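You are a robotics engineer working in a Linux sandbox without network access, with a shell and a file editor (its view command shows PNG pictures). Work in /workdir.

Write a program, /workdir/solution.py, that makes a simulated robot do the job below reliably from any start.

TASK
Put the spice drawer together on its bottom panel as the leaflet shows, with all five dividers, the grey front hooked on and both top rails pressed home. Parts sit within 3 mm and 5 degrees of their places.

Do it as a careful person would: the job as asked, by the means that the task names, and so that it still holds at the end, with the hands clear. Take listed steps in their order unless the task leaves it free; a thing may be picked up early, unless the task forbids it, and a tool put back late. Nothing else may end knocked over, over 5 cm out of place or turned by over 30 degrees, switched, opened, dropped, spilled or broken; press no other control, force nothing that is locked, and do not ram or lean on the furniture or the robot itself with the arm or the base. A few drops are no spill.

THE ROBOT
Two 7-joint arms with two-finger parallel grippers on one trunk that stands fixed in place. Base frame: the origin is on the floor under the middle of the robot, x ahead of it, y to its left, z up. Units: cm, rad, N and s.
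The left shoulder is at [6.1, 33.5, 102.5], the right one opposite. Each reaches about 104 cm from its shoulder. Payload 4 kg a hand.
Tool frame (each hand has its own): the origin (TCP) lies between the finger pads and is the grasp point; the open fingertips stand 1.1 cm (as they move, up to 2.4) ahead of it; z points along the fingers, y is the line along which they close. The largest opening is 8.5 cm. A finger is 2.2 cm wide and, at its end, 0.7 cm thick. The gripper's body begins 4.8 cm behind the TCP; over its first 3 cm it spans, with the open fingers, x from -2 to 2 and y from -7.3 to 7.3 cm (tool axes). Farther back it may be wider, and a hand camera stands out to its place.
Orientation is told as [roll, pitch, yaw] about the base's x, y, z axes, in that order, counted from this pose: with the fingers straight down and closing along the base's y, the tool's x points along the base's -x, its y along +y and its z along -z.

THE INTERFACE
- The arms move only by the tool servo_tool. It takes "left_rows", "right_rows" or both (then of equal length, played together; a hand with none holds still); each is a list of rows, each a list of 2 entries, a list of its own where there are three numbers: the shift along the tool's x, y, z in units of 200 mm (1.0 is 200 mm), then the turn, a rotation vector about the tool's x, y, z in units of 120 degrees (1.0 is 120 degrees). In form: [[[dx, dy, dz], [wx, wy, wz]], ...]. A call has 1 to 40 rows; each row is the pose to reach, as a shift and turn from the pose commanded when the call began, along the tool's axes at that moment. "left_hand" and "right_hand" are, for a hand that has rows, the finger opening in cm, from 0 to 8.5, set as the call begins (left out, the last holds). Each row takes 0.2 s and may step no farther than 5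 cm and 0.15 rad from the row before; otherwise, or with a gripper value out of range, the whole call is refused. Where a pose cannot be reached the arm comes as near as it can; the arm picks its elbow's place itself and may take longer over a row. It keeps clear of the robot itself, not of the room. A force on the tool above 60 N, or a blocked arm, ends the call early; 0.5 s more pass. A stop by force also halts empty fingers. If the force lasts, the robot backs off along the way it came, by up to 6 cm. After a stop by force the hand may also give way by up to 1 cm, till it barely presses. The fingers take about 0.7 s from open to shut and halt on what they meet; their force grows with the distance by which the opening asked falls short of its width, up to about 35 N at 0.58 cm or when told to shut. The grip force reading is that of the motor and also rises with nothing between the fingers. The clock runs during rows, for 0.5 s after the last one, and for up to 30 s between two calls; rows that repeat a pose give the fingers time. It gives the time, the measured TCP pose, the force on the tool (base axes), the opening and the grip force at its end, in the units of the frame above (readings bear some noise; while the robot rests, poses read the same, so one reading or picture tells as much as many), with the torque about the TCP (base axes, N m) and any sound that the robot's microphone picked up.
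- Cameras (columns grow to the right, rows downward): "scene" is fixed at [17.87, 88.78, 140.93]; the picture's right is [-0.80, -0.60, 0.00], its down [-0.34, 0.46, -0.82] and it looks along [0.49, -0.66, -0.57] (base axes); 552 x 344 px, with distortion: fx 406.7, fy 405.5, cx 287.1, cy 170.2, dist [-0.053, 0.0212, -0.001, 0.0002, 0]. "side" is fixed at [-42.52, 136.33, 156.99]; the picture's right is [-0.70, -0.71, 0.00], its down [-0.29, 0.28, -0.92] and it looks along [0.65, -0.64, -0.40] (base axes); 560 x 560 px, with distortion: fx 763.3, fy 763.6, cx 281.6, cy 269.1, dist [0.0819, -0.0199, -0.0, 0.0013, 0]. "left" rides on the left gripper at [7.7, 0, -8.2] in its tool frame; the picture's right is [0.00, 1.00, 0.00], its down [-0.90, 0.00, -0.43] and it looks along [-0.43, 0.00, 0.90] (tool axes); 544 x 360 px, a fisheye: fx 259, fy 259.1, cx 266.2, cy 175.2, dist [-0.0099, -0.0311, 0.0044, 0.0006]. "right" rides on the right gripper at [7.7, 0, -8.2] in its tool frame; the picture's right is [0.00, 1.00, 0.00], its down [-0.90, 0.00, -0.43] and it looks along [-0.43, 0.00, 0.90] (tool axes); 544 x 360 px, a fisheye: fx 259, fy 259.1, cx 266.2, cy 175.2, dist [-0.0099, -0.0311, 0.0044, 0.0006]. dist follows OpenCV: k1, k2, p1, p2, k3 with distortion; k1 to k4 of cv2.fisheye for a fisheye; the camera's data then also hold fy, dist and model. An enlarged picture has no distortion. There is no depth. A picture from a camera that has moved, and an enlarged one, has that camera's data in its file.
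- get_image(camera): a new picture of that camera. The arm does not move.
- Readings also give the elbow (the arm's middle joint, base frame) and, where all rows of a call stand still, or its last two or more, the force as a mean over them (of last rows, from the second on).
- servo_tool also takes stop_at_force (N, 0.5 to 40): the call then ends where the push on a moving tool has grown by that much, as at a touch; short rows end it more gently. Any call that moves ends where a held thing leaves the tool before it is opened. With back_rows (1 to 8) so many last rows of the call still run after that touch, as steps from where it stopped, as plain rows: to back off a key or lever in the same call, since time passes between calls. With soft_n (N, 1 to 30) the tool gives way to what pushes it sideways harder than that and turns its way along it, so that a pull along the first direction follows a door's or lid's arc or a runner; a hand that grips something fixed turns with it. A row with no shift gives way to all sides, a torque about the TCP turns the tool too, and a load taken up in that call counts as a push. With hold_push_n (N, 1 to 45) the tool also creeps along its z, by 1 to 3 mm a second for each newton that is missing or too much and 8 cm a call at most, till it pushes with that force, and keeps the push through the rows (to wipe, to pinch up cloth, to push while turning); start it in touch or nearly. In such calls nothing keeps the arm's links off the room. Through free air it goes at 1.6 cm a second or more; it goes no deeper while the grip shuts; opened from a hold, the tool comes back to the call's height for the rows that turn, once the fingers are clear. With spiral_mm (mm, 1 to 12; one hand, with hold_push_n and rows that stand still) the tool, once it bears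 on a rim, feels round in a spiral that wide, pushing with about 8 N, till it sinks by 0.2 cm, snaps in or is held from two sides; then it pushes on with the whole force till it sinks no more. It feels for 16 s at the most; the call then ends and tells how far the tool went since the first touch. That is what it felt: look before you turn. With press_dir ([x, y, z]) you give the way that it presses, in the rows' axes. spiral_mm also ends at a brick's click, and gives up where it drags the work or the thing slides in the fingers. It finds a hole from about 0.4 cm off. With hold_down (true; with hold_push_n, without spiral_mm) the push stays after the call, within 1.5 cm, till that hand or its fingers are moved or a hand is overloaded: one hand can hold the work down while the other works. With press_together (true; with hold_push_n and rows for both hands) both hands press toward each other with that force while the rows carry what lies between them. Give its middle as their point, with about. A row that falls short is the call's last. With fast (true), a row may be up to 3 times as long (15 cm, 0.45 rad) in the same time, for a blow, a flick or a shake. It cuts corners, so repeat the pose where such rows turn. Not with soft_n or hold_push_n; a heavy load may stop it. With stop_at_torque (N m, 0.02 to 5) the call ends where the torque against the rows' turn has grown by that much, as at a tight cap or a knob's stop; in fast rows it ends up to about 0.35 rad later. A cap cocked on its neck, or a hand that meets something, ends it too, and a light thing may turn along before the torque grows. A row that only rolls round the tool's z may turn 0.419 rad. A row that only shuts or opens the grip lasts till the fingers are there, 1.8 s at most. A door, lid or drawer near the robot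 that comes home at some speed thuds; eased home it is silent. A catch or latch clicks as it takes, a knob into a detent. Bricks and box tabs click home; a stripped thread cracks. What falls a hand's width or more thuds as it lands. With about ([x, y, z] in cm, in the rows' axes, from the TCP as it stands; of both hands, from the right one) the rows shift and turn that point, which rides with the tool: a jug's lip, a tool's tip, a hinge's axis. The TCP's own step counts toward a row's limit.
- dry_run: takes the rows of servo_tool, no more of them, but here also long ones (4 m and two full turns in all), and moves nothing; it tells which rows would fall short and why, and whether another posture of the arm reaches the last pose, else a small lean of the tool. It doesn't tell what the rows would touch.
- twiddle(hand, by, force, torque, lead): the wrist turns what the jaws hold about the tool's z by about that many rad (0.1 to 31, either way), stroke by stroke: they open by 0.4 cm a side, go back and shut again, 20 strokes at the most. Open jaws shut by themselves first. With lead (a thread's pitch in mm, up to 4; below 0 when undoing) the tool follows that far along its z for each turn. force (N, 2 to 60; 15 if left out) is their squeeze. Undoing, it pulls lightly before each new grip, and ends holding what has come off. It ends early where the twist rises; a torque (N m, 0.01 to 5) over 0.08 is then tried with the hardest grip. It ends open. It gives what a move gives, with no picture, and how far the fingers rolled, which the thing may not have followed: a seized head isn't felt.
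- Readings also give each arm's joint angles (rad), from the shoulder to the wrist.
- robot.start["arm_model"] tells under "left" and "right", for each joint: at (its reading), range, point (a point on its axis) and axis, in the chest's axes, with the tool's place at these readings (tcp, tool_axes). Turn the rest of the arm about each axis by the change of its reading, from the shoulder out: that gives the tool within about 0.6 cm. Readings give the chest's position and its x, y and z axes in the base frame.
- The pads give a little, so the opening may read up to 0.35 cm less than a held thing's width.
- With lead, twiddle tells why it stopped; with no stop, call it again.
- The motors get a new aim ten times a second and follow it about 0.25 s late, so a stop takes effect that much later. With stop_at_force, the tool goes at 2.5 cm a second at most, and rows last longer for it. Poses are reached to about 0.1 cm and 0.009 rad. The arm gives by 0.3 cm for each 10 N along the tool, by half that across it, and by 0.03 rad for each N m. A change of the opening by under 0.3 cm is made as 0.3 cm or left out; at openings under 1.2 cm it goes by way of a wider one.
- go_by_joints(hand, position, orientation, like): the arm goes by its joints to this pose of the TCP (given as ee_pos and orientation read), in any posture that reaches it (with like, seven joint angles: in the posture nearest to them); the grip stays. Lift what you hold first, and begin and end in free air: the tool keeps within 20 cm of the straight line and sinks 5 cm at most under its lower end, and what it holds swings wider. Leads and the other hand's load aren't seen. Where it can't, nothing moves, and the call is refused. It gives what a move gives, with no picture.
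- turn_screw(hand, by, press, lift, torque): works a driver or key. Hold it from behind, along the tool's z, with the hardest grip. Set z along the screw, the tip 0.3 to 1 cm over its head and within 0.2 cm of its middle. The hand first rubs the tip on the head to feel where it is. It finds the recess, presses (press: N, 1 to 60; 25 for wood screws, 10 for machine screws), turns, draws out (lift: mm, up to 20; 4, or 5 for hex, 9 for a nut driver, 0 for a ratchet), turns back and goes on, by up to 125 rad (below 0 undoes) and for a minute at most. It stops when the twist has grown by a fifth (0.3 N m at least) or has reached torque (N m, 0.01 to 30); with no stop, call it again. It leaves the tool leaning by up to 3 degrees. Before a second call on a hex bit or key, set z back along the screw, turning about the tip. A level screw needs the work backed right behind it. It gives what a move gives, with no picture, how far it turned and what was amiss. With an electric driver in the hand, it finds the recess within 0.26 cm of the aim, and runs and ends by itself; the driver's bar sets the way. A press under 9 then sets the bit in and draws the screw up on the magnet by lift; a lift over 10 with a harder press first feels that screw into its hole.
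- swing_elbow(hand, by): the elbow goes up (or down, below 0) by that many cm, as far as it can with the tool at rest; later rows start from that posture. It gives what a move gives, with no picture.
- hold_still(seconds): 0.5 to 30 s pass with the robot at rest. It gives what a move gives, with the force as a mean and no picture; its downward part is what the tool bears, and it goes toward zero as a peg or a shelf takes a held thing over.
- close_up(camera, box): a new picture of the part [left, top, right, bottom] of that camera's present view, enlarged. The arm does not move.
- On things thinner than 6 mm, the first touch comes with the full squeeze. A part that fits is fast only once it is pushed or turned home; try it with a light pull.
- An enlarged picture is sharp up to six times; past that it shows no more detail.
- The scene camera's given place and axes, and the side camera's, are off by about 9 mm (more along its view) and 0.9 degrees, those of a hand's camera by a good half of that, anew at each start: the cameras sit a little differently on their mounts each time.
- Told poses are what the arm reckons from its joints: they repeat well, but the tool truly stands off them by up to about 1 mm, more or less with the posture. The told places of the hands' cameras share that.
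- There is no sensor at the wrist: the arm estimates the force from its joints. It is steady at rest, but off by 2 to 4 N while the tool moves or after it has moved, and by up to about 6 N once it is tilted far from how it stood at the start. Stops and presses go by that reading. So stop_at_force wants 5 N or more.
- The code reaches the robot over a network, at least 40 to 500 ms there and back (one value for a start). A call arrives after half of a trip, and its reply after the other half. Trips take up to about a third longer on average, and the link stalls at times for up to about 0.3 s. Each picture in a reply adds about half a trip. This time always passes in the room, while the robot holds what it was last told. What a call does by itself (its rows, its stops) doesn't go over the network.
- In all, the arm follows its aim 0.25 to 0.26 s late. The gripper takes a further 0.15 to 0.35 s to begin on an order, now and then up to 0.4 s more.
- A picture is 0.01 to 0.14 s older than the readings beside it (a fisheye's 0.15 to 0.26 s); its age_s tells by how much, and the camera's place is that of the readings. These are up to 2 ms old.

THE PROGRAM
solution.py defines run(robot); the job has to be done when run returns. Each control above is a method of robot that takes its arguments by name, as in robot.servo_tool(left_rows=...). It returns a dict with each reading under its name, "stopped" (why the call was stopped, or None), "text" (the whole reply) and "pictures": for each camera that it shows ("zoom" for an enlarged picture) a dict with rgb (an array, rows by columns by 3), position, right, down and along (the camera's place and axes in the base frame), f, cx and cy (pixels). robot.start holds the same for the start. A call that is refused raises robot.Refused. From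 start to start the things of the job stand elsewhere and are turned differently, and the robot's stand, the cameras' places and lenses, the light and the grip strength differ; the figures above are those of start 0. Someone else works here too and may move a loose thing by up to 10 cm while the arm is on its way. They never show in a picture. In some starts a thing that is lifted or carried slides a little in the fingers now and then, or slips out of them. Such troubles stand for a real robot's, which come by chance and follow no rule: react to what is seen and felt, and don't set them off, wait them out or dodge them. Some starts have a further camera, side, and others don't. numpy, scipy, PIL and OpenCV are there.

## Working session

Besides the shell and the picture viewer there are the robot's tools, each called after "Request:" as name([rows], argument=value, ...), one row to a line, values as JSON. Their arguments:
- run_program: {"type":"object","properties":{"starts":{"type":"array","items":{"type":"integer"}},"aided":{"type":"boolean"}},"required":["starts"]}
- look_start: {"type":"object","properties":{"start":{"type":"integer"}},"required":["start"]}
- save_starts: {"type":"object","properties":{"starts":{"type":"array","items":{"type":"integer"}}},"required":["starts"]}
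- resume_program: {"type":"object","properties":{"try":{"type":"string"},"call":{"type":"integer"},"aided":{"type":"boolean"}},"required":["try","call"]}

Start 0 reads:
t: 0.0
left_ee_pos: [53.25, 10.86, 98.96]
left_orientation: [0.0, 0.0, 0.0]
left_ft_force: [0.0, 0.0, 0.0]
left_torque: [0.0, 0.0, 0.0]
left_grip_width: 8.52
left_gripper_force: 0.1
left_joint angles: [0.154, 0.602, -0.508, 1.283, 0.288, 1.326, 2.487]
left_elbow: [29.4, 30.02, 137.31]
right_ee_pos: [47.45, -26.39, 102.37]
right_orientation: [0.0, 0.0, 0.002]
right_ft_force: [0.0, 0.0, 0.0]
right_torque: [0.0, 0.0, 0.0]
right_grip_width: 8.52
right_gripper_force: 0.1
right_joint angles: [-0.639, 0.665, -1.4, 1.56, 0.656, 1.473, 2.354]
right_elbow: [25.79, -49.01, 136.01]
chest position: [-0.01, -0.0, 102.48]
chest axes: [[1.0, -0.0002, 0.0], [0.0002, 1.0, 0.0], [0.0, 0.0, 1.0]]
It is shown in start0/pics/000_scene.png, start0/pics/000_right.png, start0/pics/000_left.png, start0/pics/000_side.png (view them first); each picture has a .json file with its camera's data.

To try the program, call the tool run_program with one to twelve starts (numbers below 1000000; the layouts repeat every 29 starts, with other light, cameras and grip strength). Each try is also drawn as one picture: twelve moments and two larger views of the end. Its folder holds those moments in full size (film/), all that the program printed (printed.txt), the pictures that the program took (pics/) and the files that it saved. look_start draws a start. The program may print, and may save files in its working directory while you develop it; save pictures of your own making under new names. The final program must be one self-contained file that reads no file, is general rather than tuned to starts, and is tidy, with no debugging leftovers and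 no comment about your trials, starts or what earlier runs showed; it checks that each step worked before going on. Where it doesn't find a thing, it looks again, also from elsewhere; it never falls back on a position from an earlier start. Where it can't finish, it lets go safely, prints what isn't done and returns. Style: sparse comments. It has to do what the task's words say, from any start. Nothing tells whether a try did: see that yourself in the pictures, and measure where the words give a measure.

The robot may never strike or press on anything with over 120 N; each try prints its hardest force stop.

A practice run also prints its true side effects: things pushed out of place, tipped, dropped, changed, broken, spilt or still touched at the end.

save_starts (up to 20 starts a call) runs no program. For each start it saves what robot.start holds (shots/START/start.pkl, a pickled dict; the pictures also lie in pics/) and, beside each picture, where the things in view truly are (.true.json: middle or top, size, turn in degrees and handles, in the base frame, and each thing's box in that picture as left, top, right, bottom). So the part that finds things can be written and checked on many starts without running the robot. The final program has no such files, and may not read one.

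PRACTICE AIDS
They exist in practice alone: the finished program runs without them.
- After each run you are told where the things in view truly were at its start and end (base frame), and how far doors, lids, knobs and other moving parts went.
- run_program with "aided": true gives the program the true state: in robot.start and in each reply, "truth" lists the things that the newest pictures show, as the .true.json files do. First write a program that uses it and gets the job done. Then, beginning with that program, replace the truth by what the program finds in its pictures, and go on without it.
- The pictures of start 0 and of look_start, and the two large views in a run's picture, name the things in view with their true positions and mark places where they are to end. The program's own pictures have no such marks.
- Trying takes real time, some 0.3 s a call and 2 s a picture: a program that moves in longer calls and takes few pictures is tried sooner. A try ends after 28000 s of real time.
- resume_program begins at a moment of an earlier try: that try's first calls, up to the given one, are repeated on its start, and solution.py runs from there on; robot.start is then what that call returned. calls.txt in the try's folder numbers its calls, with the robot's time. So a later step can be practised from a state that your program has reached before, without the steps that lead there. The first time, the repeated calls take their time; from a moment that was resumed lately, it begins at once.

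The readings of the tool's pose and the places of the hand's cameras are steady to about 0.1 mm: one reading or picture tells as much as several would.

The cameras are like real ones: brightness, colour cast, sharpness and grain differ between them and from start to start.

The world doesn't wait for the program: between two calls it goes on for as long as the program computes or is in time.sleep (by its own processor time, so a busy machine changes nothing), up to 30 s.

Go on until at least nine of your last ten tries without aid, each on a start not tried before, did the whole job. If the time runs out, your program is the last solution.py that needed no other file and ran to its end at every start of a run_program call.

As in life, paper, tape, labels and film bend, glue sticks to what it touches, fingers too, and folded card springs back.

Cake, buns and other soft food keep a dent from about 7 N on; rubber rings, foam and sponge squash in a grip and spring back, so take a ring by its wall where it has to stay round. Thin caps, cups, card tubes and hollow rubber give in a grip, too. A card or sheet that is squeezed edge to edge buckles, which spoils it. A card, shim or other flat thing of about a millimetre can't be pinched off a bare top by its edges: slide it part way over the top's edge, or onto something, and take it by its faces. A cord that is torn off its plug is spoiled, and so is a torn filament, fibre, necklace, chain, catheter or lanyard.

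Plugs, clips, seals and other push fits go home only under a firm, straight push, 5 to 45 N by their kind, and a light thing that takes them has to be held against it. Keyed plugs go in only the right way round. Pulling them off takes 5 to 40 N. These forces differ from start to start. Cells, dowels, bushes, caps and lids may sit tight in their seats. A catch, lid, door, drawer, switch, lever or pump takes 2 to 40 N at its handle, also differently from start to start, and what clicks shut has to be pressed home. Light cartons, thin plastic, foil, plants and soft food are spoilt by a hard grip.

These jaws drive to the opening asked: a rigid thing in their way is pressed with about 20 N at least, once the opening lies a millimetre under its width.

```bash
cd /workdir; ls -laR . | head -50; nproc; free -g; python3 -c "import cv2, scipy, numpy; print(cv2.__version__, scipy.__version__, numpy.__version__)"; python3 --version
```

```text
.:
total 16
drwxr-xr-x  4 agent agent 4096 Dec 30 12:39 .
drwxr-xr-x 22 root  root  4096 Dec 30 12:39 ..
drwxr-xr-x  2 agent agent 4096 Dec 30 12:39 pics
drwxr-xr-x  3 agent agent 4096 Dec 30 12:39 start0

./pics:
total 8
drwxr-xr-x 2 agent agent 4096 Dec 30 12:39 .
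drwxr-xr-x 4 agent agent 4096 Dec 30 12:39 ..

./start0:
total 12
drwxr-xr-x 3 agent agent 4096 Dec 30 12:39 .
drwxr-xr-x 4 agent agent 4096 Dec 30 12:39 ..
drwxr-xr-x 2 agent agent 4096 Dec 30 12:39 pics

./start0/pics:
total 1504
drwxr-xr-x 2 agent agent   4096 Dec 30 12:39 .
drwxr-xr-x 3 agent agent   4096 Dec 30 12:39 ..
-rw-r--r-- 1 agent agent    272 Jan  1  1970 000_left.json
-rw-r--r-- 1 agent agent 265020 Jan  1  1970 000_left.png
-rw-r--r-- 1 agent agent    269 Jan  1  1970 000_right.json
-rw-r--r-- 1 agent agent 319826 Jan  1  1970 000_right.png
-rw-r--r-- 1 agent agent    274 Jan  1  1970 000_scene.json
-rw-r--r-- 1 agent agent 340612 Jan  1  1970 000_scene.png
-rw-r--r-- 1 agent agent    273 Jan  1  1970 000_side.json
-rw-r--r-- 1 agent agent 580501 Jan  1  1970 000_side.png
2
               total        used        free      shared  buff/cache   available
Mem:               3           0           3           0           0           3
Swap:              0           0           0
4.12.0 1.16.1 2.3.5
Python 3.13.15
```

View /workdir/start0/pics/000_scene.png

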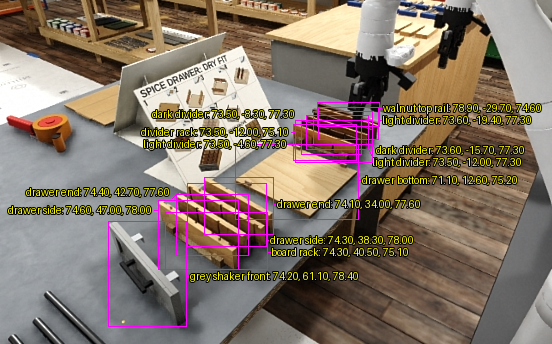

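View /workdir/start0/pics/000_right.png

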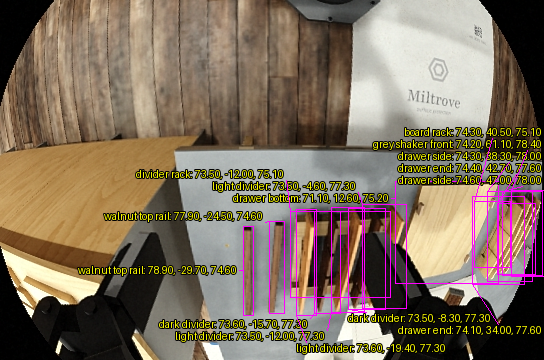

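View /workdir/start0/pics/000_left.png

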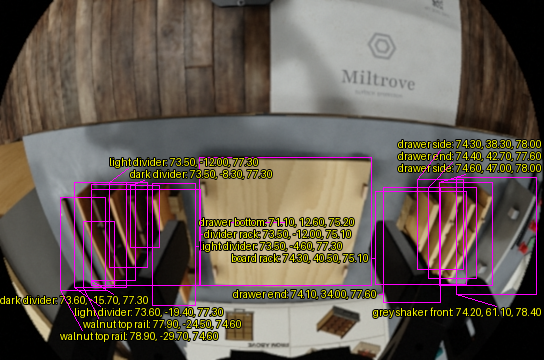

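View /workdir/start0/pics/000_side.png

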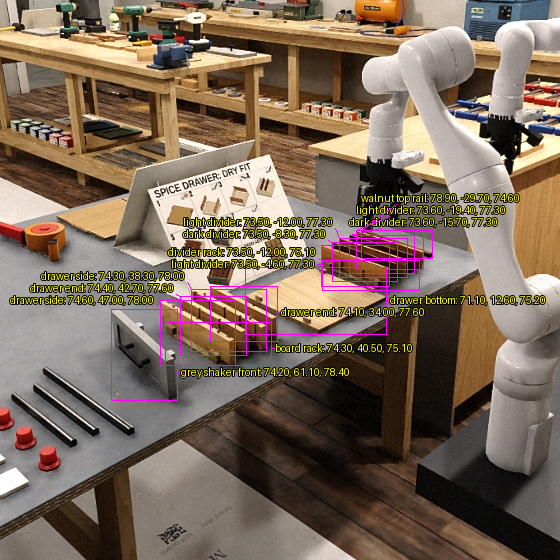

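Request:
save_starts(starts=[0,1,2,3,4,5,6,7,8,9,10,11,12,13,14])

```text
shots/0: start.pkl, pics/000_scene.true.json, pics/000_right.true.json, pics/000_left.true.json, pics/000_side.true.json
shots/1: start.pkl, pics/000_scene.true.json, pics/000_right.true.json, pics/000_left.true.json, pics/000_side.true.json
shots/2: start.pkl, pics/000_scene.true.json, pics/000_right.true.json, pics/000_left.true.json, pics/000_side.true.json
shots/3: start.pkl, pics/000_scene.true.json, pics/000_right.true.json, pics/000_left.true.json, pics/000_side.true.json
shots/4: start.pkl, pics/000_scene.true.json, pics/000_right.true.json, pics/000_left.true.json, pics/000_side.true.json
shots/5: start.pkl, pics/000_scene.true.json, pics/000_right.true.json, pics/000_left.true.json, pics/000_side.true.json
shots/6: start.pkl, pics/000_scene.true.json, pics/000_right.true.json, pics/000_left.true.json, pics/000_side.true.json
shots/7: start.pkl, pics/000_scene.true.json, pics/000_right.true.json, pics/000_left.true.json, pics/000_side.true.json
shots/8: start.pkl, pics/000_scene.true.json, pics/000_right.true.json, pics/000_left.true.json, pics/000_side.true.json
shots/9: start.pkl, pics/000_scene.true.json, pics/000_right.true.json, pics/000_left.true.json, pics/000_side.true.json
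shots/10: start.pkl, pics/000_scene.true.json, pics/000_right.true.json, pics/000_left.true.json, pics/000_side.true.json
shots/11: start.pkl, pics/000_scene.true.json, pics/000_right.true.json, pics/000_left.true.json, pics/000_side.true.json
shots/12: start.pkl, pics/000_scene.true.json, pics/000_right.true.json, pics/000_left.true.json, pics/000_side.true.json
shots/13: start.pkl, pics/000_scene.true.json, pics/000_right.true.json, pics/000_left.true.json, pics/000_side.true.json
shots/14: start.pkl, pics/000_scene.true.json, pics/000_right.true.json, pics/000_left.true.json, pics/000_side.true.json
```

```bash
cd /workdir; cat start0/pics/*.json; ls -R shots | head -40
```

```text
{"position": [45.56, 10.87, 107.14], "right": [0.0017, 1.0, -0.0005], "down": [0.9022, -0.0014, 0.4314], "along": [0.4314, -0.0011, -0.9022], "f": 259.0, "cx": 266.2, "cy": 175.2, "fy": 259.1, "dist": [-0.0099, -0.0311, 0.0044, 0.0006], "model": "fisheye", "age_s": 0.236}{"position": [39.77, -26.4, 110.59], "right": [-0.0013, 1.0, 0.0007], "down": [0.9025, 0.001, 0.4308], "along": [0.4308, 0.0011, -0.9025], "f": 259.0, "cx": 266.2, "cy": 175.2, "fy": 259.1, "dist": [-0.0099, -0.0311, 0.0044, 0.0006], "model": "fisheye", "age_s": 0.178}{"position": [17.87, 88.78, 140.93], "right": [-0.8008, -0.5989, 0.0], "down": [-0.3417, 0.4569, -0.8212], "along": [0.4918, -0.6577, -0.5706], "f": 406.7, "cx": 287.1, "cy": 170.2, "fy": 405.5, "dist": [-0.053, 0.0212, -0.001, 0.0002, 0], "model": "radial", "age_s": 0.106}{"position": [-42.52, 136.33, 156.99], "right": [-0.7017, -0.7124, 0.0], "down": [-0.2872, 0.2829, -0.9152], "along": [0.652, -0.6422, -0.4031], "f": 763.3, "cx": 281.6, "cy": 269.1, "fy": 763.6, "dist": [0.0819, -0.0199, -0.0, 0.0013, 0], "model": "radial", "age_s": 0.11}shots:
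0
1
10
11
12
13
14
2
3
4
5
6
7
8
9

shots/0:
pics
start.pkl

shots/0/pics:
000_left.json
000_left.png
000_left.true.json
000_right.json
000_right.png
000_right.true.json
000_scene.json
000_scene.png
000_scene.true.json
000_side.json
000_side.png
000_side.true.json

shots/1:
pics
start.pkl

shots/1/pics:
```

```bash
cd /workdir; cat shots/0/pics/000_scene.true.json; echo; python3 -c "
import pickle
d=pickle.load(open('shots/0/start.pkl','rb'))
for k,v in d.items():
    if k=='pictures':
        for c,p in v.items():
            print(c,{kk:(vv.shape if hasattr(vv,'shape') and kk=='rgb' else vv) for kk,vv in p.items()})
    else: print(k,':',v)
"
```

```text
{"time_s": 0.0, "things": [{"name": "drawer bottom", "centre": [71.1, 12.6, 75.2], "size": [24.0, 25.0, 2.4], "yaw": -91.0, "tilt": 0, "foot_top_z": [74.0, 76.4], "box": [235, 144, 358, 219]}, {"name": "drawer side", "centre": [74.6, 47.0, 78.0], "size": [1.3, 25.0, 6.4], "yaw": -93.0, "tilt": 0, "foot_top_z": [74.8, 81.2], "box": [158, 200, 238, 269]}, {"name": "drawer end", "centre": [74.4, 42.7, 77.6], "size": [1.2, 22.1, 5.6], "yaw": 87.0, "tilt": 0, "foot_top_z": [74.8, 80.4], "box": [176, 194, 248, 255]}, {"name": "dark divider", "centre": [73.5, -8.3, 77.3], "size": [0.6, 21.3, 5.0], "yaw": -89.0, "tilt": 0, "foot_top_z": [74.8, 79.8], "box": [301, 120, 361, 154]}, {"name": "drawer side", "centre": [74.3, 38.3, 78.0], "size": [1.3, 25.0, 6.4], "yaw": 87.0, "tilt": 0, "foot_top_z": [74.8, 81.2], "box": [187, 183, 266, 246]}, {"name": "drawer end", "centre": [74.1, 34.0, 77.6], "size": [1.2, 22.1, 5.6], "yaw": -93.0, "tilt": 0, "foot_top_z": [74.8, 80.4], "box": [204, 177, 273, 234]}, {"name": "dark divider", "centre": [73.6, -15.7, 77.3], "size": [0.6, 21.3, 5.0], "yaw": -89.0, "tilt": 0, "foot_top_z": [74.8, 79.8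], "box": [313, 111, 372, 144]}, {"name": "light divider", "centre": [73.5, -4.6, 77.3], "size": [0.6, 22.1, 5.0], "yaw": -89.0, "tilt": 0, "foot_top_z": [74.8, 79.8], "box": [293, 124, 356, 160]}, {"name": "light divider", "centre": [73.5, -12.0, 77.3], "size": [0.6, 22.1, 5.0], "yaw": -89.0, "tilt": 0, "foot_top_z": [74.8, 79.8], "box": [306, 115, 368, 149]}, {"name": "light divider", "centre": [73.6, -19.4, 77.3], "size": [0.6, 22.1, 5.0], "yaw": -89.0, "tilt": 0, "foot_top_z": [74.8, 79.8], "box": [318, 107, 378, 139]}, {"name": "grey shaker front", "centre": [74.2, 61.1, 78.4], "size": [6.5, 25.7, 8.8], "yaw": -100.0, "tilt": 0, "foot_top_z": [74.0, 82.8], "box": [108, 221, 186, 326]}, {"name": "walnut top rail", "centre": [77.9, -24.5, 74.6], "size": [1.3, 25.0, 1.3], "yaw": -92.0, "tilt": 0, "foot_top_z": [74.0, 75.3]}, {"name": "walnut top rail", "centre": [78.9, -29.7, 74.6], "size": [1.3, 25.0, 1.3], "yaw": -92.0, "tilt": 0, "foot_top_z": [74.0, 75.3], "box": [317, 102, 379, 126]}, {"name": "divider rack", "centre": [73.5, -12.0, 75.1], "size": [18.4, 18.9, 2.2], "yaw": -89.0, "tilt": 0, "foot_top_z": [74.0, 76.2], "box": [295, 120, 372, 162]}, {"name": "board rack", "centre": [74.3, 40.5, 75.1], "size": [16.7, 18.9, 2.2], "yaw": -93.0, "tilt": 0, "foot_top_z": [74.0, 76.2], "box": [165, 212, 267, 269]}]}
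stopped : None
text : t: 0.0
left_ee_pos: [53.25, 10.86, 98.96]
left_orientation: [0.0, 0.0, 0.0]
left_ft_force: [0.0, 0.0, 0.0]
left_torque: [0.0, 0.0, 0.0]
left_grip_width: 8.52
left_gripper_force: 0.1
left_joint angles: [0.154, 0.602, -0.508, 1.283, 0.288, 1.326, 2.487]
left_elbow: [29.4, 30.02, 137.31]
right_ee_pos: [47.45, -26.39, 102.37]
right_orientation: [0.0, 0.0, 0.002]
right_ft_force: [0.0, 0.0, 0.0]
right_torque: [0.0, 0.0, 0.0]
right_grip_width: 8.52
right_gripper_force: 0.1
right_joint angles: [-0.639, 0.665, -1.4, 1.56, 0.656, 1.473, 2.354]
right_elbow: [25.79, -49.01, 136.01]
chest position: [-0.01, -0.0, 102.48]
chest axes: [[1.0, -0.0002, 0.0], [0.0002, 1.0, 0.0], [0.0, 0.0, 1.0]]
t : 0.0
left_ee_pos : [53.25, 10.86, 98.96]
left_orientation : [0.0, 0.0, 0.0]
left_ft_force : [0.0, 0.0, 0.0]
left_torque : [0.0, 0.0, 0.0]
left_grip_width : 8.52
left_gripper_force : 0.1
left_joint angles : [0.154, 0.602, -0.508, 1.283, 0.288, 1.326, 2.487]
left_elbow : [29.4, 30.02, 137.31]
right_ee_pos : [47.45, -26.39, 102.37]
right_orientation : [0.0, 0.0, 0.002]
right_ft_force : [0.0, 0.0, 0.0]
right_torque : [0.0, 0.0, 0.0]
right_grip_width : 8.52
right_gripper_force : 0.1
right_joint angles : [-0.639, 0.665, -1.4, 1.56, 0.656, 1.473, 2.354]
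right_elbow : [25.79, -49.01, 136.01]
chest position : [-0.01, -0.0, 102.48]
chest axes : [[1.0, -0.0002, 0.0], [0.0002, 1.0, 0.0], [0.0, 0.0, 1.0]]
scene {'position': array([ 17.87,  88.78, 140.93]), 'right': array([-0.8008, -0.5989,  0.    ]), 'down': array([-0.3417,  0.4569, -0.8212]), 'along': array([ 0.4918, -0.6577, -0.5706]), 'f': 406.7, 'cx': 287.1, 'cy': 170.2, 'fy': 405.5, 'dist': array([-0.053 ,  0.0212, -0.001 ,  0.0002,  0.    ]), 'model': 'radial', 'age_s': 0.106, 'rgb': (344, 552, 3)}
right {'position': array([ 39.77, -26.4 , 110.59]), 'right': array([-1.3e-03,  1.0e+00,  7.0e-04]), 'down': array([0.9025, 0.001 , 0.4308]), 'along': array([ 0.4308,  0.0011, -0.9025]), 'f': 259.0, 'cx': 266.2, 'cy': 175.2, 'fy': 259.1, 'dist': array([-0.0099, -0.0311,  0.0044,  0.0006]), 'model': 'fisheye', 'age_s': 0.178, 'rgb': (360, 544, 3)}
left {'position': array([ 45.56,  10.87, 107.14]), 'right': array([ 1.7e-03,  1.0e+00, -5.0e-04]), 'down': array([ 0.9022, -0.0014,  0.4314]), 'along': array([ 0.4314, -0.0011, -0.9022]), 'f': 259.0, 'cx': 266.2, 'cy': 175.2, 'fy': 259.1, 'dist': array([-0.0099, -0.0311,  0.0044,  0.0006]), 'model': 'fisheye', 'age_s': 0.236, 'rgb': (360, 544, 3)}
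side {'position': array([-42.52, 136.33, 156.99]), 'right': array([-0.7017, -0.7124,  0.    ]), 'down': array([-0.2872,  0.2829, -0.9152]), 'along': array([ 0.652 , -0.6422, -0.4031]), 'f': 763.3, 'cx': 281.6, 'cy': 269.1, 'fy': 763.6, 'dist': array([ 0.0819, -0.0199, -0.    ,  0.0013,  0.    ]), 'model': 'radial', 'age_s': 0.11, 'rgb': (560, 560, 3)}
arm_model : {'left': {'at': [0.15324, 0.60284, -0.50859, 1.28317, 0.28833, 1.32697, 2.48657], 'range': [[-3.05433, 3.05433], [-2.19911, 2.19911], [-3.05433, 3.05433], [0.03491, 2.53073], [-3.05433, 3.05433], [-2.04204, 2.04204], [-3.05433, 3.05433]], 'point': [[6.0, 33.0, -12.84], [6.08, 33.53, 0.0], [17.97, 32.34, 17.33], [29.42, 30.01, 34.84], [45.12, 17.17, 29.99], [53.26, 10.89, 27.43], [53.25, 10.87, 10.69]], 'axis': [[0.0, 0.0, -1.0], [0.1527, 0.9883, 0.0], [0.5603, -0.0866, 0.8238], [0.5298, 0.8019, -0.2761], [0.7695, -0.5914, -0.2411], [0.6094, 0.7929, -0.0001], [0.0003, -0.0003, -1.0]], 'slides': [False, False, False, False, False, False, False], 'tcp': [53.25, 10.87, -3.52], 'tool_axes': [[-1.0, 0.0002, -0.0002], [0.0002, 1.0, -0.0003], [0.0003, -0.0003, -1.0]]}, 'right': {'at': [-0.63862, 0.6648, -1.39906, 1.56015, 0.65607, 1.47341, 2.35427], 'range': [[-3.05433, 3.05433], [-2.19911, 2.19911], [-3.05433, 3.05433], [0.03491, 2.53073], [-3.05433, 3.05433], [-2.04204, 2.04204], [-3.05433, 3.05433]], 'point': [[6.0, -33.0, -12.84], [5.68, -33.43, 0.0], [15.72, -41.68, 16.56], [25.81, -49.03, 33.5], [40.08, -33.91, 31.87], [47.48, -26.41, 30.84], [47.46, -26.39, 14.09]], 'axis': [[0.0, 0.0, 1.0], [0.5961, 0.8029, 0.0], [-0.4953, 0.3677, -0.7871], [-0.5208, 0.5995, 0.6078], [-0.7005, -0.707, 0.0971], [-0.7103, 0.7039, 0.0009], [0.0004, -0.0008, 1.0]], 'slides': [False, False, False, False, False, False, False], 'tcp':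 [47.46, -26.38, -0.11], 'tool_axes': [[-1.0, -0.0026, 0.0004], [-0.0026, 1.0, 0.0008], [-0.0004, 0.0008, -1.0]]}}
```

Request:
save_starts(starts=[15,16,17,18,19,20,21,22,23,24,25,26,27,28])

```text
shots/15: start.pkl, pics/000_scene.true.json, pics/000_right.true.json, pics/000_left.true.json, pics/000_side.true.json
shots/16: start.pkl, pics/000_scene.true.json, pics/000_right.true.json, pics/000_left.true.json, pics/000_side.true.json
shots/17: start.pkl, pics/000_scene.true.json, pics/000_right.true.json, pics/000_left.true.json, pics/000_side.true.json
shots/18: start.pkl, pics/000_scene.true.json, pics/000_right.true.json, pics/000_left.true.json, pics/000_side.true.json
shots/19: start.pkl, pics/000_scene.true.json, pics/000_right.true.json, pics/000_left.true.json, pics/000_side.true.json
shots/20: start.pkl, pics/000_scene.true.json, pics/000_right.true.json, pics/000_left.true.json, pics/000_side.true.json
shots/21: start.pkl, pics/000_scene.true.json, pics/000_right.true.json, pics/000_left.true.json, pics/000_side.true.json
shots/22: start.pkl, pics/000_scene.true.json, pics/000_right.true.json, pics/000_left.true.json, pics/000_side.true.json
shots/23: start.pkl, pics/000_scene.true.json, pics/000_right.true.json, pics/000_left.true.json, pics/000_side.true.json
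shots/24: start.pkl, pics/000_scene.true.json, pics/000_right.true.json, pics/000_left.true.json, pics/000_side.true.json
shots/25: start.pkl, pics/000_scene.true.json, pics/000_right.true.json, pics/000_left.true.json, pics/000_side.true.json
shots/26: start.pkl, pics/000_scene.true.json, pics/000_right.true.json, pics/000_left.true.json, pics/000_side.true.json
shots/27: start.pkl, pics/000_scene.true.json, pics/000_right.true.json, pics/000_left.true.json, pics/000_side.true.json
shots/28: start.pkl, pics/000_scene.true.json, pics/000_right.true.json, pics/000_left.true.json, pics/000_side.true.json
```

```bash
cd /workdir; mkdir -p dev view; cat > dev/summ.py <<'E'
import json,glob,pickle
for s in range(29):
    things={}
    for f in sorted(glob.glob(f'shots/{s}/pics/*.true.json')):
        for t in json.load(open(f))['things']:
            things[(t['name'],tuple(t['centre']))]=t
    d=pickle.load(open(f'shots/{s}/start.pkl','rb'))
    print('==',s,list(d['pictures']),d['left_ee_pos'],d['right_ee_pos'],d['chest position'], d['left_orientation'],d['right_orientation'])
    if s<6:
      for t in sorted(things.values(),key=lambda t:-t['centre'][1]):
        print('   ',t['name'],t['centre'],t['size'],t['yaw'],t['foot_top_z'])
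    else:
      print('   ',' | '.join(f"{t['name'].split()[-2][:5]}{t['name'].split()[-1][:4]} {t['centre'][0]:.0f},{t['centre'][1]:.0f} {t['yaw']:.0f}" for t in sorted(things.values(),key=lambda t:-t['centre'][1]) if 'divider'!=t['name'].split()[-1] and t['name'] not in('drawer side','drawer end')), [ (t['size'],t['foot_top_z']) for t in things.values() if t['name']=='drawer bottom'])
E
python3 dev/summ.py
```

```text
== 0 ['scene', 'right', 'left', 'side'] [53.25, 10.86, 98.96] [47.45, -26.39, 102.37] [-0.01, -0.0, 102.48] [0.0, 0.0, 0.0] [0.0, 0.0, 0.002]
    grey shaker front [74.2, 61.1, 78.4] [6.5, 25.7, 8.8] -100.0 [74.0, 82.8]
    drawer side [74.6, 47.0, 78.0] [1.3, 25.0, 6.4] -93.0 [74.8, 81.2]
    drawer end [74.4, 42.7, 77.6] [1.2, 22.1, 5.6] 87.0 [74.8, 80.4]
    board rack [74.3, 40.5, 75.1] [16.7, 18.9, 2.2] -93.0 [74.0, 76.2]
    drawer side [74.3, 38.3, 78.0] [1.3, 25.0, 6.4] 87.0 [74.8, 81.2]
    drawer end [74.1, 34.0, 77.6] [1.2, 22.1, 5.6] -93.0 [74.8, 80.4]
    drawer bottom [71.1, 12.6, 75.2] [24.0, 25.0, 2.4] -91.0 [74.0, 76.4]
    light divider [73.5, -4.6, 77.3] [0.6, 22.1, 5.0] -89.0 [74.8, 79.8]
    dark divider [73.5, -8.3, 77.3] [0.6, 21.3, 5.0] -89.0 [74.8, 79.8]
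    light divider [73.5, -12.0, 77.3] [0.6, 22.1, 5.0] -89.0 [74.8, 79.8]
    divider rack [73.5, -12.0, 75.1] [18.4, 18.9, 2.2] -89.0 [74.0, 76.2]
    dark divider [73.6, -15.7, 77.3] [0.6, 21.3, 5.0] -89.0 [74.8, 79.8]
    light divider [73.6, -19.4, 77.3] [0.6, 22.1, 5.0] -89.0 [74.8, 79.8]
    walnut top rail [77.9, -24.5, 74.6] [1.3, 25.0, 1.3] -92.0 [74.0, 75.3]
    walnut top rail [78.9, -29.7, 74.6] [1.3, 25.0, 1.3] -92.0 [74.0, 75.3]
== 1 ['scene', 'right', 'left', 'side'] [52.56, 13.95, 102.37] [48.91, -23.73, 99.04] [0.0, 0.02, 102.48] [-0.002, 0.0, 0.002] [0.0, -0.002, 0.0]
    grey shaker front [63.3, 63.8, 78.4] [6.5, 25.7, 8.8] 93.0 [74.0, 82.8]
    drawer side [61.6, 53.1, 78.0] [1.3, 25.0, 6.4] -87.0 [74.8, 81.2]
    drawer end [61.8, 48.8, 77.6] [1.2, 22.1, 5.6] 93.0 [74.8, 80.4]
    board rack [61.9, 46.6, 75.1] [16.7, 18.9, 2.2] -87.0 [74.0, 76.2]
    drawer side [62.0, 44.4, 78.0] [1.3, 25.0, 6.4] 93.0 [74.8, 81.2]
    drawer end [62.2, 40.1, 77.6] [1.2, 22.1, 5.6] -87.0 [74.8, 80.4]
    drawer bottom [64.2, 19.6, 75.2] [24.0, 25.0, 2.4] -100.0 [74.0, 76.4]
    light divider [64.2, 1.1, 77.3] [0.6, 22.1, 5.0] -89.0 [74.8, 79.8]
    dark divider [64.3, -2.6, 77.3] [0.6, 21.3, 5.0] -89.0 [74.8, 79.8]
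    light divider [64.4, -6.3, 77.3] [0.6, 22.1, 5.0] -89.0 [74.8, 79.8]
    divider rack [64.4, -6.3, 75.1] [18.4, 18.9, 2.2] -89.0 [74.0, 76.2]
    dark divider [64.5, -10.0, 77.3] [0.6, 21.3, 5.0] -89.0 [74.8, 79.8]
    light divider [64.6, -13.7, 77.3] [0.6, 22.1, 5.0] -89.0 [74.8, 79.8]
    walnut top rail [60.5, -18.9, 74.6] [1.3, 25.0, 1.3] -88.0 [74.0, 75.3]
    walnut top rail [62.4, -28.2, 74.6] [1.3, 25.0, 1.3] -116.0 [74.0, 75.3]
    maple clamping caul [65.2, -63.3, 90.4] [16.0, 5.0, 1.9] 89.0 [89.4, 91.3]
== 2 ['scene', 'right', 'left', 'side'] [44.36, 11.76, 107.3] [48.9, -34.86, 101.73] [-0.01, 0.01, 102.47] [0.0, 0.0, -0.002] [0.0, -0.002, 0.0]
    grey shaker front [65.1, 50.8, 78.4] [6.5, 25.7, 8.8] -82.0 [74.0, 82.8]
    drawer side [64.4, 41.5, 78.0] [1.3, 25.0, 6.4] -94.0 [74.8, 81.2]
    drawer end [64.2, 37.2, 77.6] [1.2, 22.1, 5.6] 86.0 [74.8, 80.4]
    board rack [64.0, 35.0, 75.1] [16.7, 18.9, 2.2] -94.0 [74.0, 76.2]
    drawer side [63.9, 32.8, 78.0] [1.3, 25.0, 6.4] 86.0 [74.8, 81.2]
    drawer end [63.6, 28.5, 77.6] [1.2, 22.1, 5.6] -94.0 [74.8, 80.4]
    drawer bottom [65.0, 9.3, 75.2] [24.0, 25.0, 2.4] -84.0 [74.0, 76.4]
    light divider [58.0, -8.2, 77.3] [0.6, 22.1, 5.0] -93.0 [74.8, 79.8]
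    dark divider [57.8, -11.9, 77.3] [0.6, 21.3, 5.0] -93.0 [74.8, 79.8]
    light divider [57.6, -15.6, 77.3] [0.6, 22.1, 5.0] -93.0 [74.8, 79.8]
    divider rack [57.6, -15.6, 75.1] [18.4, 18.9, 2.2] -93.0 [74.0, 76.2]
    dark divider [57.5, -19.3, 77.3] [0.6, 21.3, 5.0] -93.0 [74.8, 79.8]
    light divider [57.3, -23.0, 77.3] [0.6, 22.1, 5.0] -93.0 [74.8, 79.8]
    walnut top rail [66.2, -28.3, 74.6] [1.3, 25.0, 1.3] -88.0 [74.0, 75.3]
    walnut top rail [67.2, -34.4, 74.6] [1.3, 25.0, 1.3] 93.0 [74.0, 75.3]
    maple clamping caul [65.2, -73.3, 90.4] [16.0, 5.0, 1.9] 89.0 [89.4, 91.3]
== 3 ['scene', 'right', 'left', 'side'] [50.25, 20.65, 104.27] [50.12, -21.05, 98.7] [0.0, -0.01, 102.48] [0.0, 0.0, -0.002] [0.002, -0.002, -0.002]
    grey shaker front [82.2, 74.0, 78.4] [6.5, 25.7, 8.8] -73.0 [74.0, 82.8]
    drawer side [71.2, 59.5, 78.0] [1.3, 25.0, 6.4] -87.0 [74.8, 81.2]
    drawer end [71.4, 55.1, 77.6] [1.2, 22.1, 5.6] 93.0 [74.8, 80.4]
    drawer side [71.6, 50.8, 78.0] [1.3, 25.0, 6.4] 93.0 [74.8, 81.2]
    drawer end [71.8, 46.4, 77.6] [1.2, 22.1, 5.6] -87.0 [74.8, 80.4]
    drawer bottom [66.7, 29.0, 75.2] [24.0, 25.0, 2.4] 176.0 [74.0, 76.4]
    light divider [72.1, 7.9, 77.3] [0.6, 22.1, 5.0] -94.0 [74.8, 79.8]
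    dark divider [71.8, 4.2, 77.3] [0.6, 21.3, 5.0] -94.0 [74.8, 79.8]
    light divider [71.5, 0.5, 77.3] [0.6, 22.1, 5.0] -94.0 [74.8, 79.8]
    divider rack [71.5, 0.5, 75.1] [18.4, 18.9, 2.2] -94.0 [74.0, 76.2]
    dark divider [71.2, -3.2, 77.3] [0.6, 21.3, 5.0] -94.0 [74.8, 79.8]
    light divider [70.9, -6.9, 77.3] [0.6, 22.1, 5.0] -94.0 [74.8, 79.8]
    walnut top rail [77.6, -14.4, 74.6] [1.3, 25.0, 1.3] -94.0 [74.0, 75.3]
    walnut top rail [73.5, -19.9, 74.6] [1.3, 25.0, 1.3] -85.0 [74.0, 75.3]
    maple clamping caul [70.2, -58.3, 90.4] [16.0, 5.0, 1.9] 89.0 [89.4, 91.3]
== 4 ['scene', 'right', 'left', 'side'] [44.65, 11.0, 107.86] [48.26, -25.01, 107.35] [0.02, -0.01, 102.48] [0.0, 0.0, 0.0] [0.0, -0.001, -0.002]
    grey shaker front [67.3, 65.3, 78.4] [6.5, 25.7, 8.8] -71.0 [74.0, 82.8]
    drawer side [62.3, 47.9, 78.0] [1.3, 25.0, 6.4] -107.0 [74.8, 81.2]
    drawer end [61.0, 43.7, 77.6] [1.2, 22.1, 5.6] 73.0 [74.8, 80.4]
    drawer side [59.7, 39.6, 78.0] [1.3, 25.0, 6.4] 73.0 [74.8, 81.2]
    drawer end [58.5, 35.4, 77.6] [1.2, 22.1, 5.6] -107.0 [74.8, 80.4]
    drawer bottom [65.0, 12.8, 75.2] [24.0, 25.0, 2.4] 91.0 [74.0, 76.4]
    light divider [66.7, -4.2, 77.3] [0.6, 22.1, 5.0] -94.0 [74.8, 79.8]
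    dark divider [66.4, -7.9, 77.3] [0.6, 21.3, 5.0] -94.0 [74.8, 79.8]
    light divider [66.2, -11.6, 77.3] [0.6, 22.1, 5.0] -94.0 [74.8, 79.8]
    divider rack [66.2, -11.6, 75.1] [18.4, 18.9, 2.2] -94.0 [74.0, 76.2]
    dark divider [65.9, -15.3, 77.3] [0.6, 21.3, 5.0] -94.0 [74.8, 79.8]
    light divider [65.7, -19.0, 77.3] [0.6, 22.1, 5.0] -94.0 [74.8, 79.8]
    walnut top rail [57.5, -25.8, 74.6] [1.3, 25.0, 1.3] -90.0 [74.0, 75.3]
    walnut top rail [68.9, -30.3, 74.6] [1.3, 25.0, 1.3] 93.0 [74.0, 75.3]
== 5 ['scene', 'right', 'left', 'side'] [50.7, 19.57, 102.39] [48.57, -24.38, 100.77] [0.01, 0.0, 102.47] [0.0, 0.0, 0.0] [0.0, 0.0, -0.002]
    grey shaker front [70.2, 59.1, 78.4] [6.5, 25.7, 8.8] -94.0 [74.0, 82.8]
    drawer side [65.7, 47.3, 78.0] [1.3, 25.0, 6.4] -93.0 [74.8, 81.2]
    drawer end [65.5, 43.0, 77.6] [1.2, 22.1, 5.6] 87.0 [74.8, 80.4]
    board rack [65.4, 40.8, 75.1] [16.7, 18.9, 2.2] -93.0 [74.0, 76.2]
    drawer side [65.2, 38.6, 78.0] [1.3, 25.0, 6.4] 87.0 [74.8, 81.2]
    drawer end [65.0, 34.3, 77.6] [1.2, 22.1, 5.6] -93.0 [74.8, 80.4]
    drawer bottom [58.3, 15.2, 75.2] [24.0, 25.0, 2.4] 175.0 [74.0, 76.4]
    light divider [63.8, -2.2, 77.3] [0.6, 22.1, 5.0] -88.0 [74.8, 79.8]
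    dark divider [64.0, -5.9, 77.3] [0.6, 21.3, 5.0] -88.0 [74.8, 79.8]
    light divider [64.1, -9.5, 77.3] [0.6, 22.1, 5.0] -88.0 [74.8, 79.8]
    divider rack [64.1, -9.5, 75.1] [18.4, 18.9, 2.2] -88.0 [74.0, 76.2]
    dark divider [64.3, -13.2, 77.3] [0.6, 21.3, 5.0] -88.0 [74.8, 79.8]
    light divider [64.4, -16.9, 77.3] [0.6, 22.1, 5.0] -88.0 [74.8, 79.8]
    walnut top rail [68.9, -24.0, 74.6] [1.3, 25.0, 1.3] -93.0 [74.0, 75.3]
    walnut top rail [60.8, -31.3, 74.6] [1.3, 25.0, 1.3] -96.0 [74.0, 75.3]
== 6 ['scene', 'right', 'left', 'side'] [43.04, 16.22, 106.46] [46.37, -28.39, 104.54] [0.0, 0.0, 102.49] [0.004, -0.002, 0.0] [0.0, -0.002, -0.002]
    shakefron 86,56 -84 | drawebott 66,14 -100 | dividrack 67,-13 -90 | toprail 73,-25 -87 | toprail 65,-30 -89 [([24.0, 25.0, 2.4], [74.0, 76.4])]
== 7 ['scene', 'right', 'left', 'side'] [49.21, 23.18, 105.96] [49.01, -23.51, 103.98] [-0.03, 0.01, 102.47] [0.0, -0.002, 0.001] [0.0, -0.002, -0.002]
    shakefron 63,75 -82 | boardrack 63,51 -98 | drawebott 63,23 -91 | dividrack 61,-1 -95 | toprail 70,-16 -86 | toprail 61,-21 -83 | clampcaul 65,-58 89 [([24.0, 25.0, 2.4], [74.0, 76.4])]
== 8 ['scene', 'right', 'left', 'side'] [50.5, 20.05, 103.33] [50.21, -20.85, 103.26] [-0.0, 0.01, 102.48] [0.0, 0.0, 0.0] [0.0, -0.001, -0.004]
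    shakefron 62,68 -99 | boardrack 60,45 -88 | drawebott 59,17 171 | draweleaf 86,11 -91 | dividrack 63,-9 -96 | toprail 61,-24 94 | toprail 67,-30 -90 [([24.0, 25.0, 2.4], [74.0, 76.4])]
== 9 ['scene', 'right', 'left', 'side'] [53.51, 32.73, 98.56] [43.46, -14.87, 107.97] [0.01, 0.0, 102.47] [0.0, 0.0, 0.0] [0.0, 0.002, 0.002]
    shakefron 67,75 -90 | boardrack 63,55 -66 | drawebott 60,27 -170 | draweleaf 94,23 -86 | dividrack 62,1 -92 | toprail 61,-15 -87 | toprail 66,-24 -73 [([24.0, 25.0, 2.4], [74.0, 76.4])]
== 10 ['scene', 'right', 'left', 'side'] [51.46, 17.44, 100.71] [48.74, -24.23, 100.36] [0.0, 0.01, 102.5] [0.0, -0.002, 0.0] [-0.002, -0.002, 0.004]
    shakefron 76,61 -68 | boardrack 71,40 -92 | drawebott 68,14 -8 | dividrack 66,-11 -89 | toprail 70,-27 -78 | toprail 72,-34 90 [([24.0, 25.0, 2.4], [74.0, 76.4])]
== 11 ['scene', 'right', 'left', 'side'] [52.95, 11.73, 100.05] [47.51, -26.39, 100.83] [-0.01, -0.0, 102.49] [0.002, 0.0, 0.003] [0.0, 0.0, 0.0]
    shakefron 74,63 -81 | boardrack 70,42 -91 | drawebott 73,15 11 | dividrack 73,-12 -94 | toprail 74,-24 -90 | toprail 70,-33 116 [([24.0, 25.0, 2.4], [74.0, 76.4])]
== 12 ['scene', 'right', 'left', 'side'] [49.49, 22.38, 103.49] [48.21, -25.14, 107.23] [-0.0, -0.01, 102.48] [0.004, -0.003, -0.001] [0.0, 0.0, 0.0]
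    shakefron 84,58 -98 | boardrack 69,40 -96 | drawebott 68,17 -87 | dividrack 67,-8 -81 | toprail 63,-22 -89 | toprail 78,-32 -84 [([24.0, 25.0, 2.4], [74.0, 76.4])]
== 13 ['scene', 'right', 'left', 'side'] [49.51, 22.39, 104.83] [54.29, -31.49, 99.2] [0.01, -0.01, 102.47] [0.0, 0.0, -0.002] [0.0, -0.002, -0.001]
    shakefron 64,64 113 | drawebott 72,19 0 | dividrack 73,-6 -90 | toprail 71,-18 -88 | toprail 72,-26 77 | clampcaul 70,-63 89 | clampcaul 77,-64 89 [([24.0, 25.0, 2.4], [74.0, 76.4])]
== 14 ['scene', 'right', 'left', 'side'] [43.66, 14.54, 104.61] [54.05, -31.77, 99.34] [-0.01, -0.0, 102.46] [0.001, 0.0, 0.0] [0.0, 0.0, 0.0]
    shakefron 59,58 -78 | boardrack 58,39 -100 | drawebott 66,15 -89 | dividrack 69,-11 -81 | toprail 62,-24 -92 | toprail 60,-32 -94 | clampcaul 65,-68 89 [([24.0, 25.0, 2.4], [74.0, 76.4])]
== 15 ['scene', 'right', 'left', 'side'] [51.4, 17.62, 104.3] [57.01, -35.25, 97.73] [-0.01, 0.02, 102.47] [0.0, 0.0, 0.0] [-0.002, 0.0, 0.0]
    shakefron 77,63 -71 | boardrack 66,39 -86 | drawebott 68,13 -87 | dividrack 70,-11 -94 | toprail 70,-24 -89 | toprail 68,-31 -107 | clampcaul 70,-68 89 [([24.0, 25.0, 2.4], [74.0, 76.4])]
== 16 ['scene', 'right', 'left', 'side'] [51.29, 17.93, 97.87] [48.51, -24.37, 102.49] [-0.01, 0.01, 102.49] [0.0, 0.0, 0.0] [0.002, -0.002, 0.002]
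    shakefron 73,73 69 | boardrack 70,51 -88 | drawebott 67,22 -90 | dividrack 65,-3 -88 | toprail 72,-16 90 | toprail 70,-21 -94 | clampcaul 70,-58 89 [([24.0, 25.0, 2.4], [74.0, 76.4])]
== 17 ['scene', 'right', 'left', 'side'] [51.48, 17.43, 102.89] [52.6, -35.69, 100.0] [0.0, 0.01, 102.47] [0.0, 0.0, 0.0] [0.0, -0.002, 0.0]
    shakefron 73,68 96 | drawebott 66,15 -88 | dividrack 64,-10 -91 | toprail 63,-23 -94 | toprail 63,-30 -86 | clampcaul 65,-68 89 | clampcaul 72,-69 89 [([24.0, 25.0, 2.4], [74.0, 76.4])]
== 18 ['scene', 'right', 'left', 'side'] [29.99, 58.24, 107.93] [52.15, -15.23, 98.56] [-0.0, 0.01, 102.47] [0.0, 0.0, 0.0] [0.0, 0.0, 0.0]
    shakefron 71,71 -107 | drawebott 71,25 -85 | dividrack 68,0 -91 | toprail 68,-14 -82 | toprail 74,-23 -111 [([24.0, 25.0, 2.4], [74.0, 76.4])]
== 19 ['scene', 'right', 'left', 'side'] [49.86, 21.66, 102.16] [42.64, -17.17, 106.69] [0.01, -0.01, 102.48] [0.0, -0.004, -0.002] [0.0, 0.0, 0.0]
    shakefron 75,68 -87 | boardrack 68,52 -84 | drawebott 67,23 -88 | dividrack 72,-2 -87 | toprail 74,-17 -93 | toprail 73,-24 104 [([24.0, 25.0, 2.4], [74.0, 76.4])]
== 20 ['scene', 'right', 'left', 'side'] [52.8, 12.83, 101.4] [45.02, -30.55, 104.87] [-0.0, -0.0, 102.47] [0.0, 0.0, 0.0] [-0.002, -0.002, -0.002]
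    shakefron 58,53 -90 | boardrack 58,33 -90 | drawebott 59,8 -90 | draweleaf 87,3 -85 | dividrack 59,-16 -92 | toprail 53,-28 -90 | toprail 70,-36 85 [([24.0, 25.0, 2.4], [74.0, 76.4])]
== 21 ['scene', 'right', 'left', 'side'] [52.23, 15.09, 101.06] [45.42, -29.81, 103.81] [0.01, 0.0, 102.46] [0.0, 0.0, 0.0] [0.0, 0.0, -0.002]
    shakefron 65,64 -78 | boardrack 61,40 -90 | drawebott 55,14 95 | draweleaf 88,12 -90 | dividrack 56,-10 -91 | toprail 59,-23 -90 | toprail 69,-31 -97 [([24.0, 25.0, 2.4], [74.0, 76.4])]
== 22 ['scene', 'right', 'left', 'side'] [51.5, 17.27, 102.7] [47.35, -26.56, 101.01] [-0.0, 0.01, 102.48] [0.0, 0.002, 0.0] [0.0, 0.0, 0.002]
    shakefron 66,61 69 | boardrack 60,42 -90 | drawebott 61,18 -91 | dividrack 66,-6 -93 | toprail 63,-20 -93 | toprail 77,-27 92 | clampcaul 65,-63 89 [([24.0, 25.0, 2.4], [74.0, 76.4])]
== 23 ['scene', 'right', 'left', 'side'] [48.21, 33.47, 99.35] [44.66, -10.95, 106.57] [0.01, -0.03, 102.48] [0.0, -0.002, 0.002] [0.0, 0.0, 0.0]
    shakefron 69,80 72 | boardrack 68,60 -100 | drawebott 70,34 -82 | dividrack 70,4 -92 | toprail 73,-11 -96 | toprail 71,-18 84 [([24.0, 25.0, 2.4], [74.0, 76.4])]
== 24 ['scene', 'right', 'left', 'side'] [51.07, 18.56, 100.75] [46.38, -28.39, 107.68] [0.01, 0.0, 102.49] [-0.002, 0.0, 0.0] [0.0, 0.0, -0.002]
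    shakefron 85,60 -98 | boardrack 77,40 -92 | drawebott 74,15 102 | dividrack 71,-11 -91 | toprail 77,-24 -84 | toprail 68,-33 -107 [([24.0, 25.0, 2.4], [74.0, 76.4])]
== 25 ['scene', 'right', 'left', 'side'] [45.08, 9.11, 103.51] [47.77, -25.85, 99.37] [-0.01, 0.01, 102.49] [-0.002, -0.002, 0.0] [0.002, -0.002, 0.0]
    shakefron 69,54 64 | boardrack 68,34 -88 | drawebott 68,10 -86 | dividrack 71,-18 -92 | toprail 70,-31 84 | toprail 73,-39 78 [([24.0, 25.0, 2.4], [74.0, 76.4])]
== 26 ['scene', 'right', 'left', 'side'] [54.22, 31.51, 99.82] [45.15, -8.72, 104.11] [-0.01, 0.0, 102.49] [0.0, 0.0, 0.0] [0.0, 0.0, 0.0]
    shakefron 66,78 112 | boardrack 54,54 -98 | drawebott 58,30 -98 | draweleaf 86,26 -82 | dividrack 56,4 -98 | toprail 67,-10 -91 | toprail 59,-16 76 [([24.0, 25.0, 2.4], [74.0, 76.4])]
== 27 ['scene', 'right', 'left', 'side'] [51.43, 17.62, 99.76] [51.32, -17.89, 99.23] [0.01, -0.01, 102.46] [0.0, 0.0, 0.0] [0.0, 0.0, 0.0]
    shakefron 93,59 -87 | boardrack 72,44 -89 | drawebott 68,21 91 | dividrack 69,-4 -86 | toprail 72,-19 -85 | toprail 76,-25 96 [([24.0, 25.0, 2.4], [74.0, 76.4])]
== 28 ['scene', 'right', 'left', 'side'] [52.92, 33.59, 97.86] [45.19, -8.39, 104.7] [0.01, -0.01, 102.47] [0.001, 0.002, 0.0] [0.002, 0.0, 0.0]
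    shakefron 79,78 87 | boardrack 69,57 -85 | drawebott 69,32 -104 | dividrack 64,5 -93 | toprail 70,-8 -90 | toprail 63,-16 -108 [([24.0, 25.0, 2.4], [74.0, 76.4])]
```

```bash
cd /workdir; cat > dev/mont.py <<'E'
import sys,cv2,numpy as np
def mont(files,out,cols=3,scale=1.0,labels=None):
    ims=[cv2.imread(f) if isinstance(f,str) else f for f in files]
    ims=[cv2.resize(i,None,fx=scale,fy=scale,interpolation=cv2.INTER_CUBIC if scale>1 else cv2.INTER_AREA) for i in ims]
    h=max(i.shape[0] for i in ims); w=max(i.shape[1] for i in ims)
    rows=(len(ims)+cols-1)//cols
    M=np.zeros((rows*h,cols*w,3),np.uint8)
    for k,i in enumerate(ims):
        r,c=divmod(k,cols); M[r*h:r*h+i.shape[0],c*w:c*w+i.shape[1]]=i
        l=labels[k] if labels else (files[k][-28:] if isinstance(files[k],str) else str(k))
        cv2.putText(M,l,(c*w+4,r*h+14),0,0.45,(0,255,255),1)
    cv2.imwrite(out,M)
if __name__=='__main__':
    mont(sys.argv[4:],sys.argv[1],int(sys.argv[2]),float(sys.argv[3]))
E
python3 dev/mont.py view/m.png 3 1 shots/{0,1,2,3,4,5,6,7,8}/pics/000_scene.png
```

```text
(no output)
```

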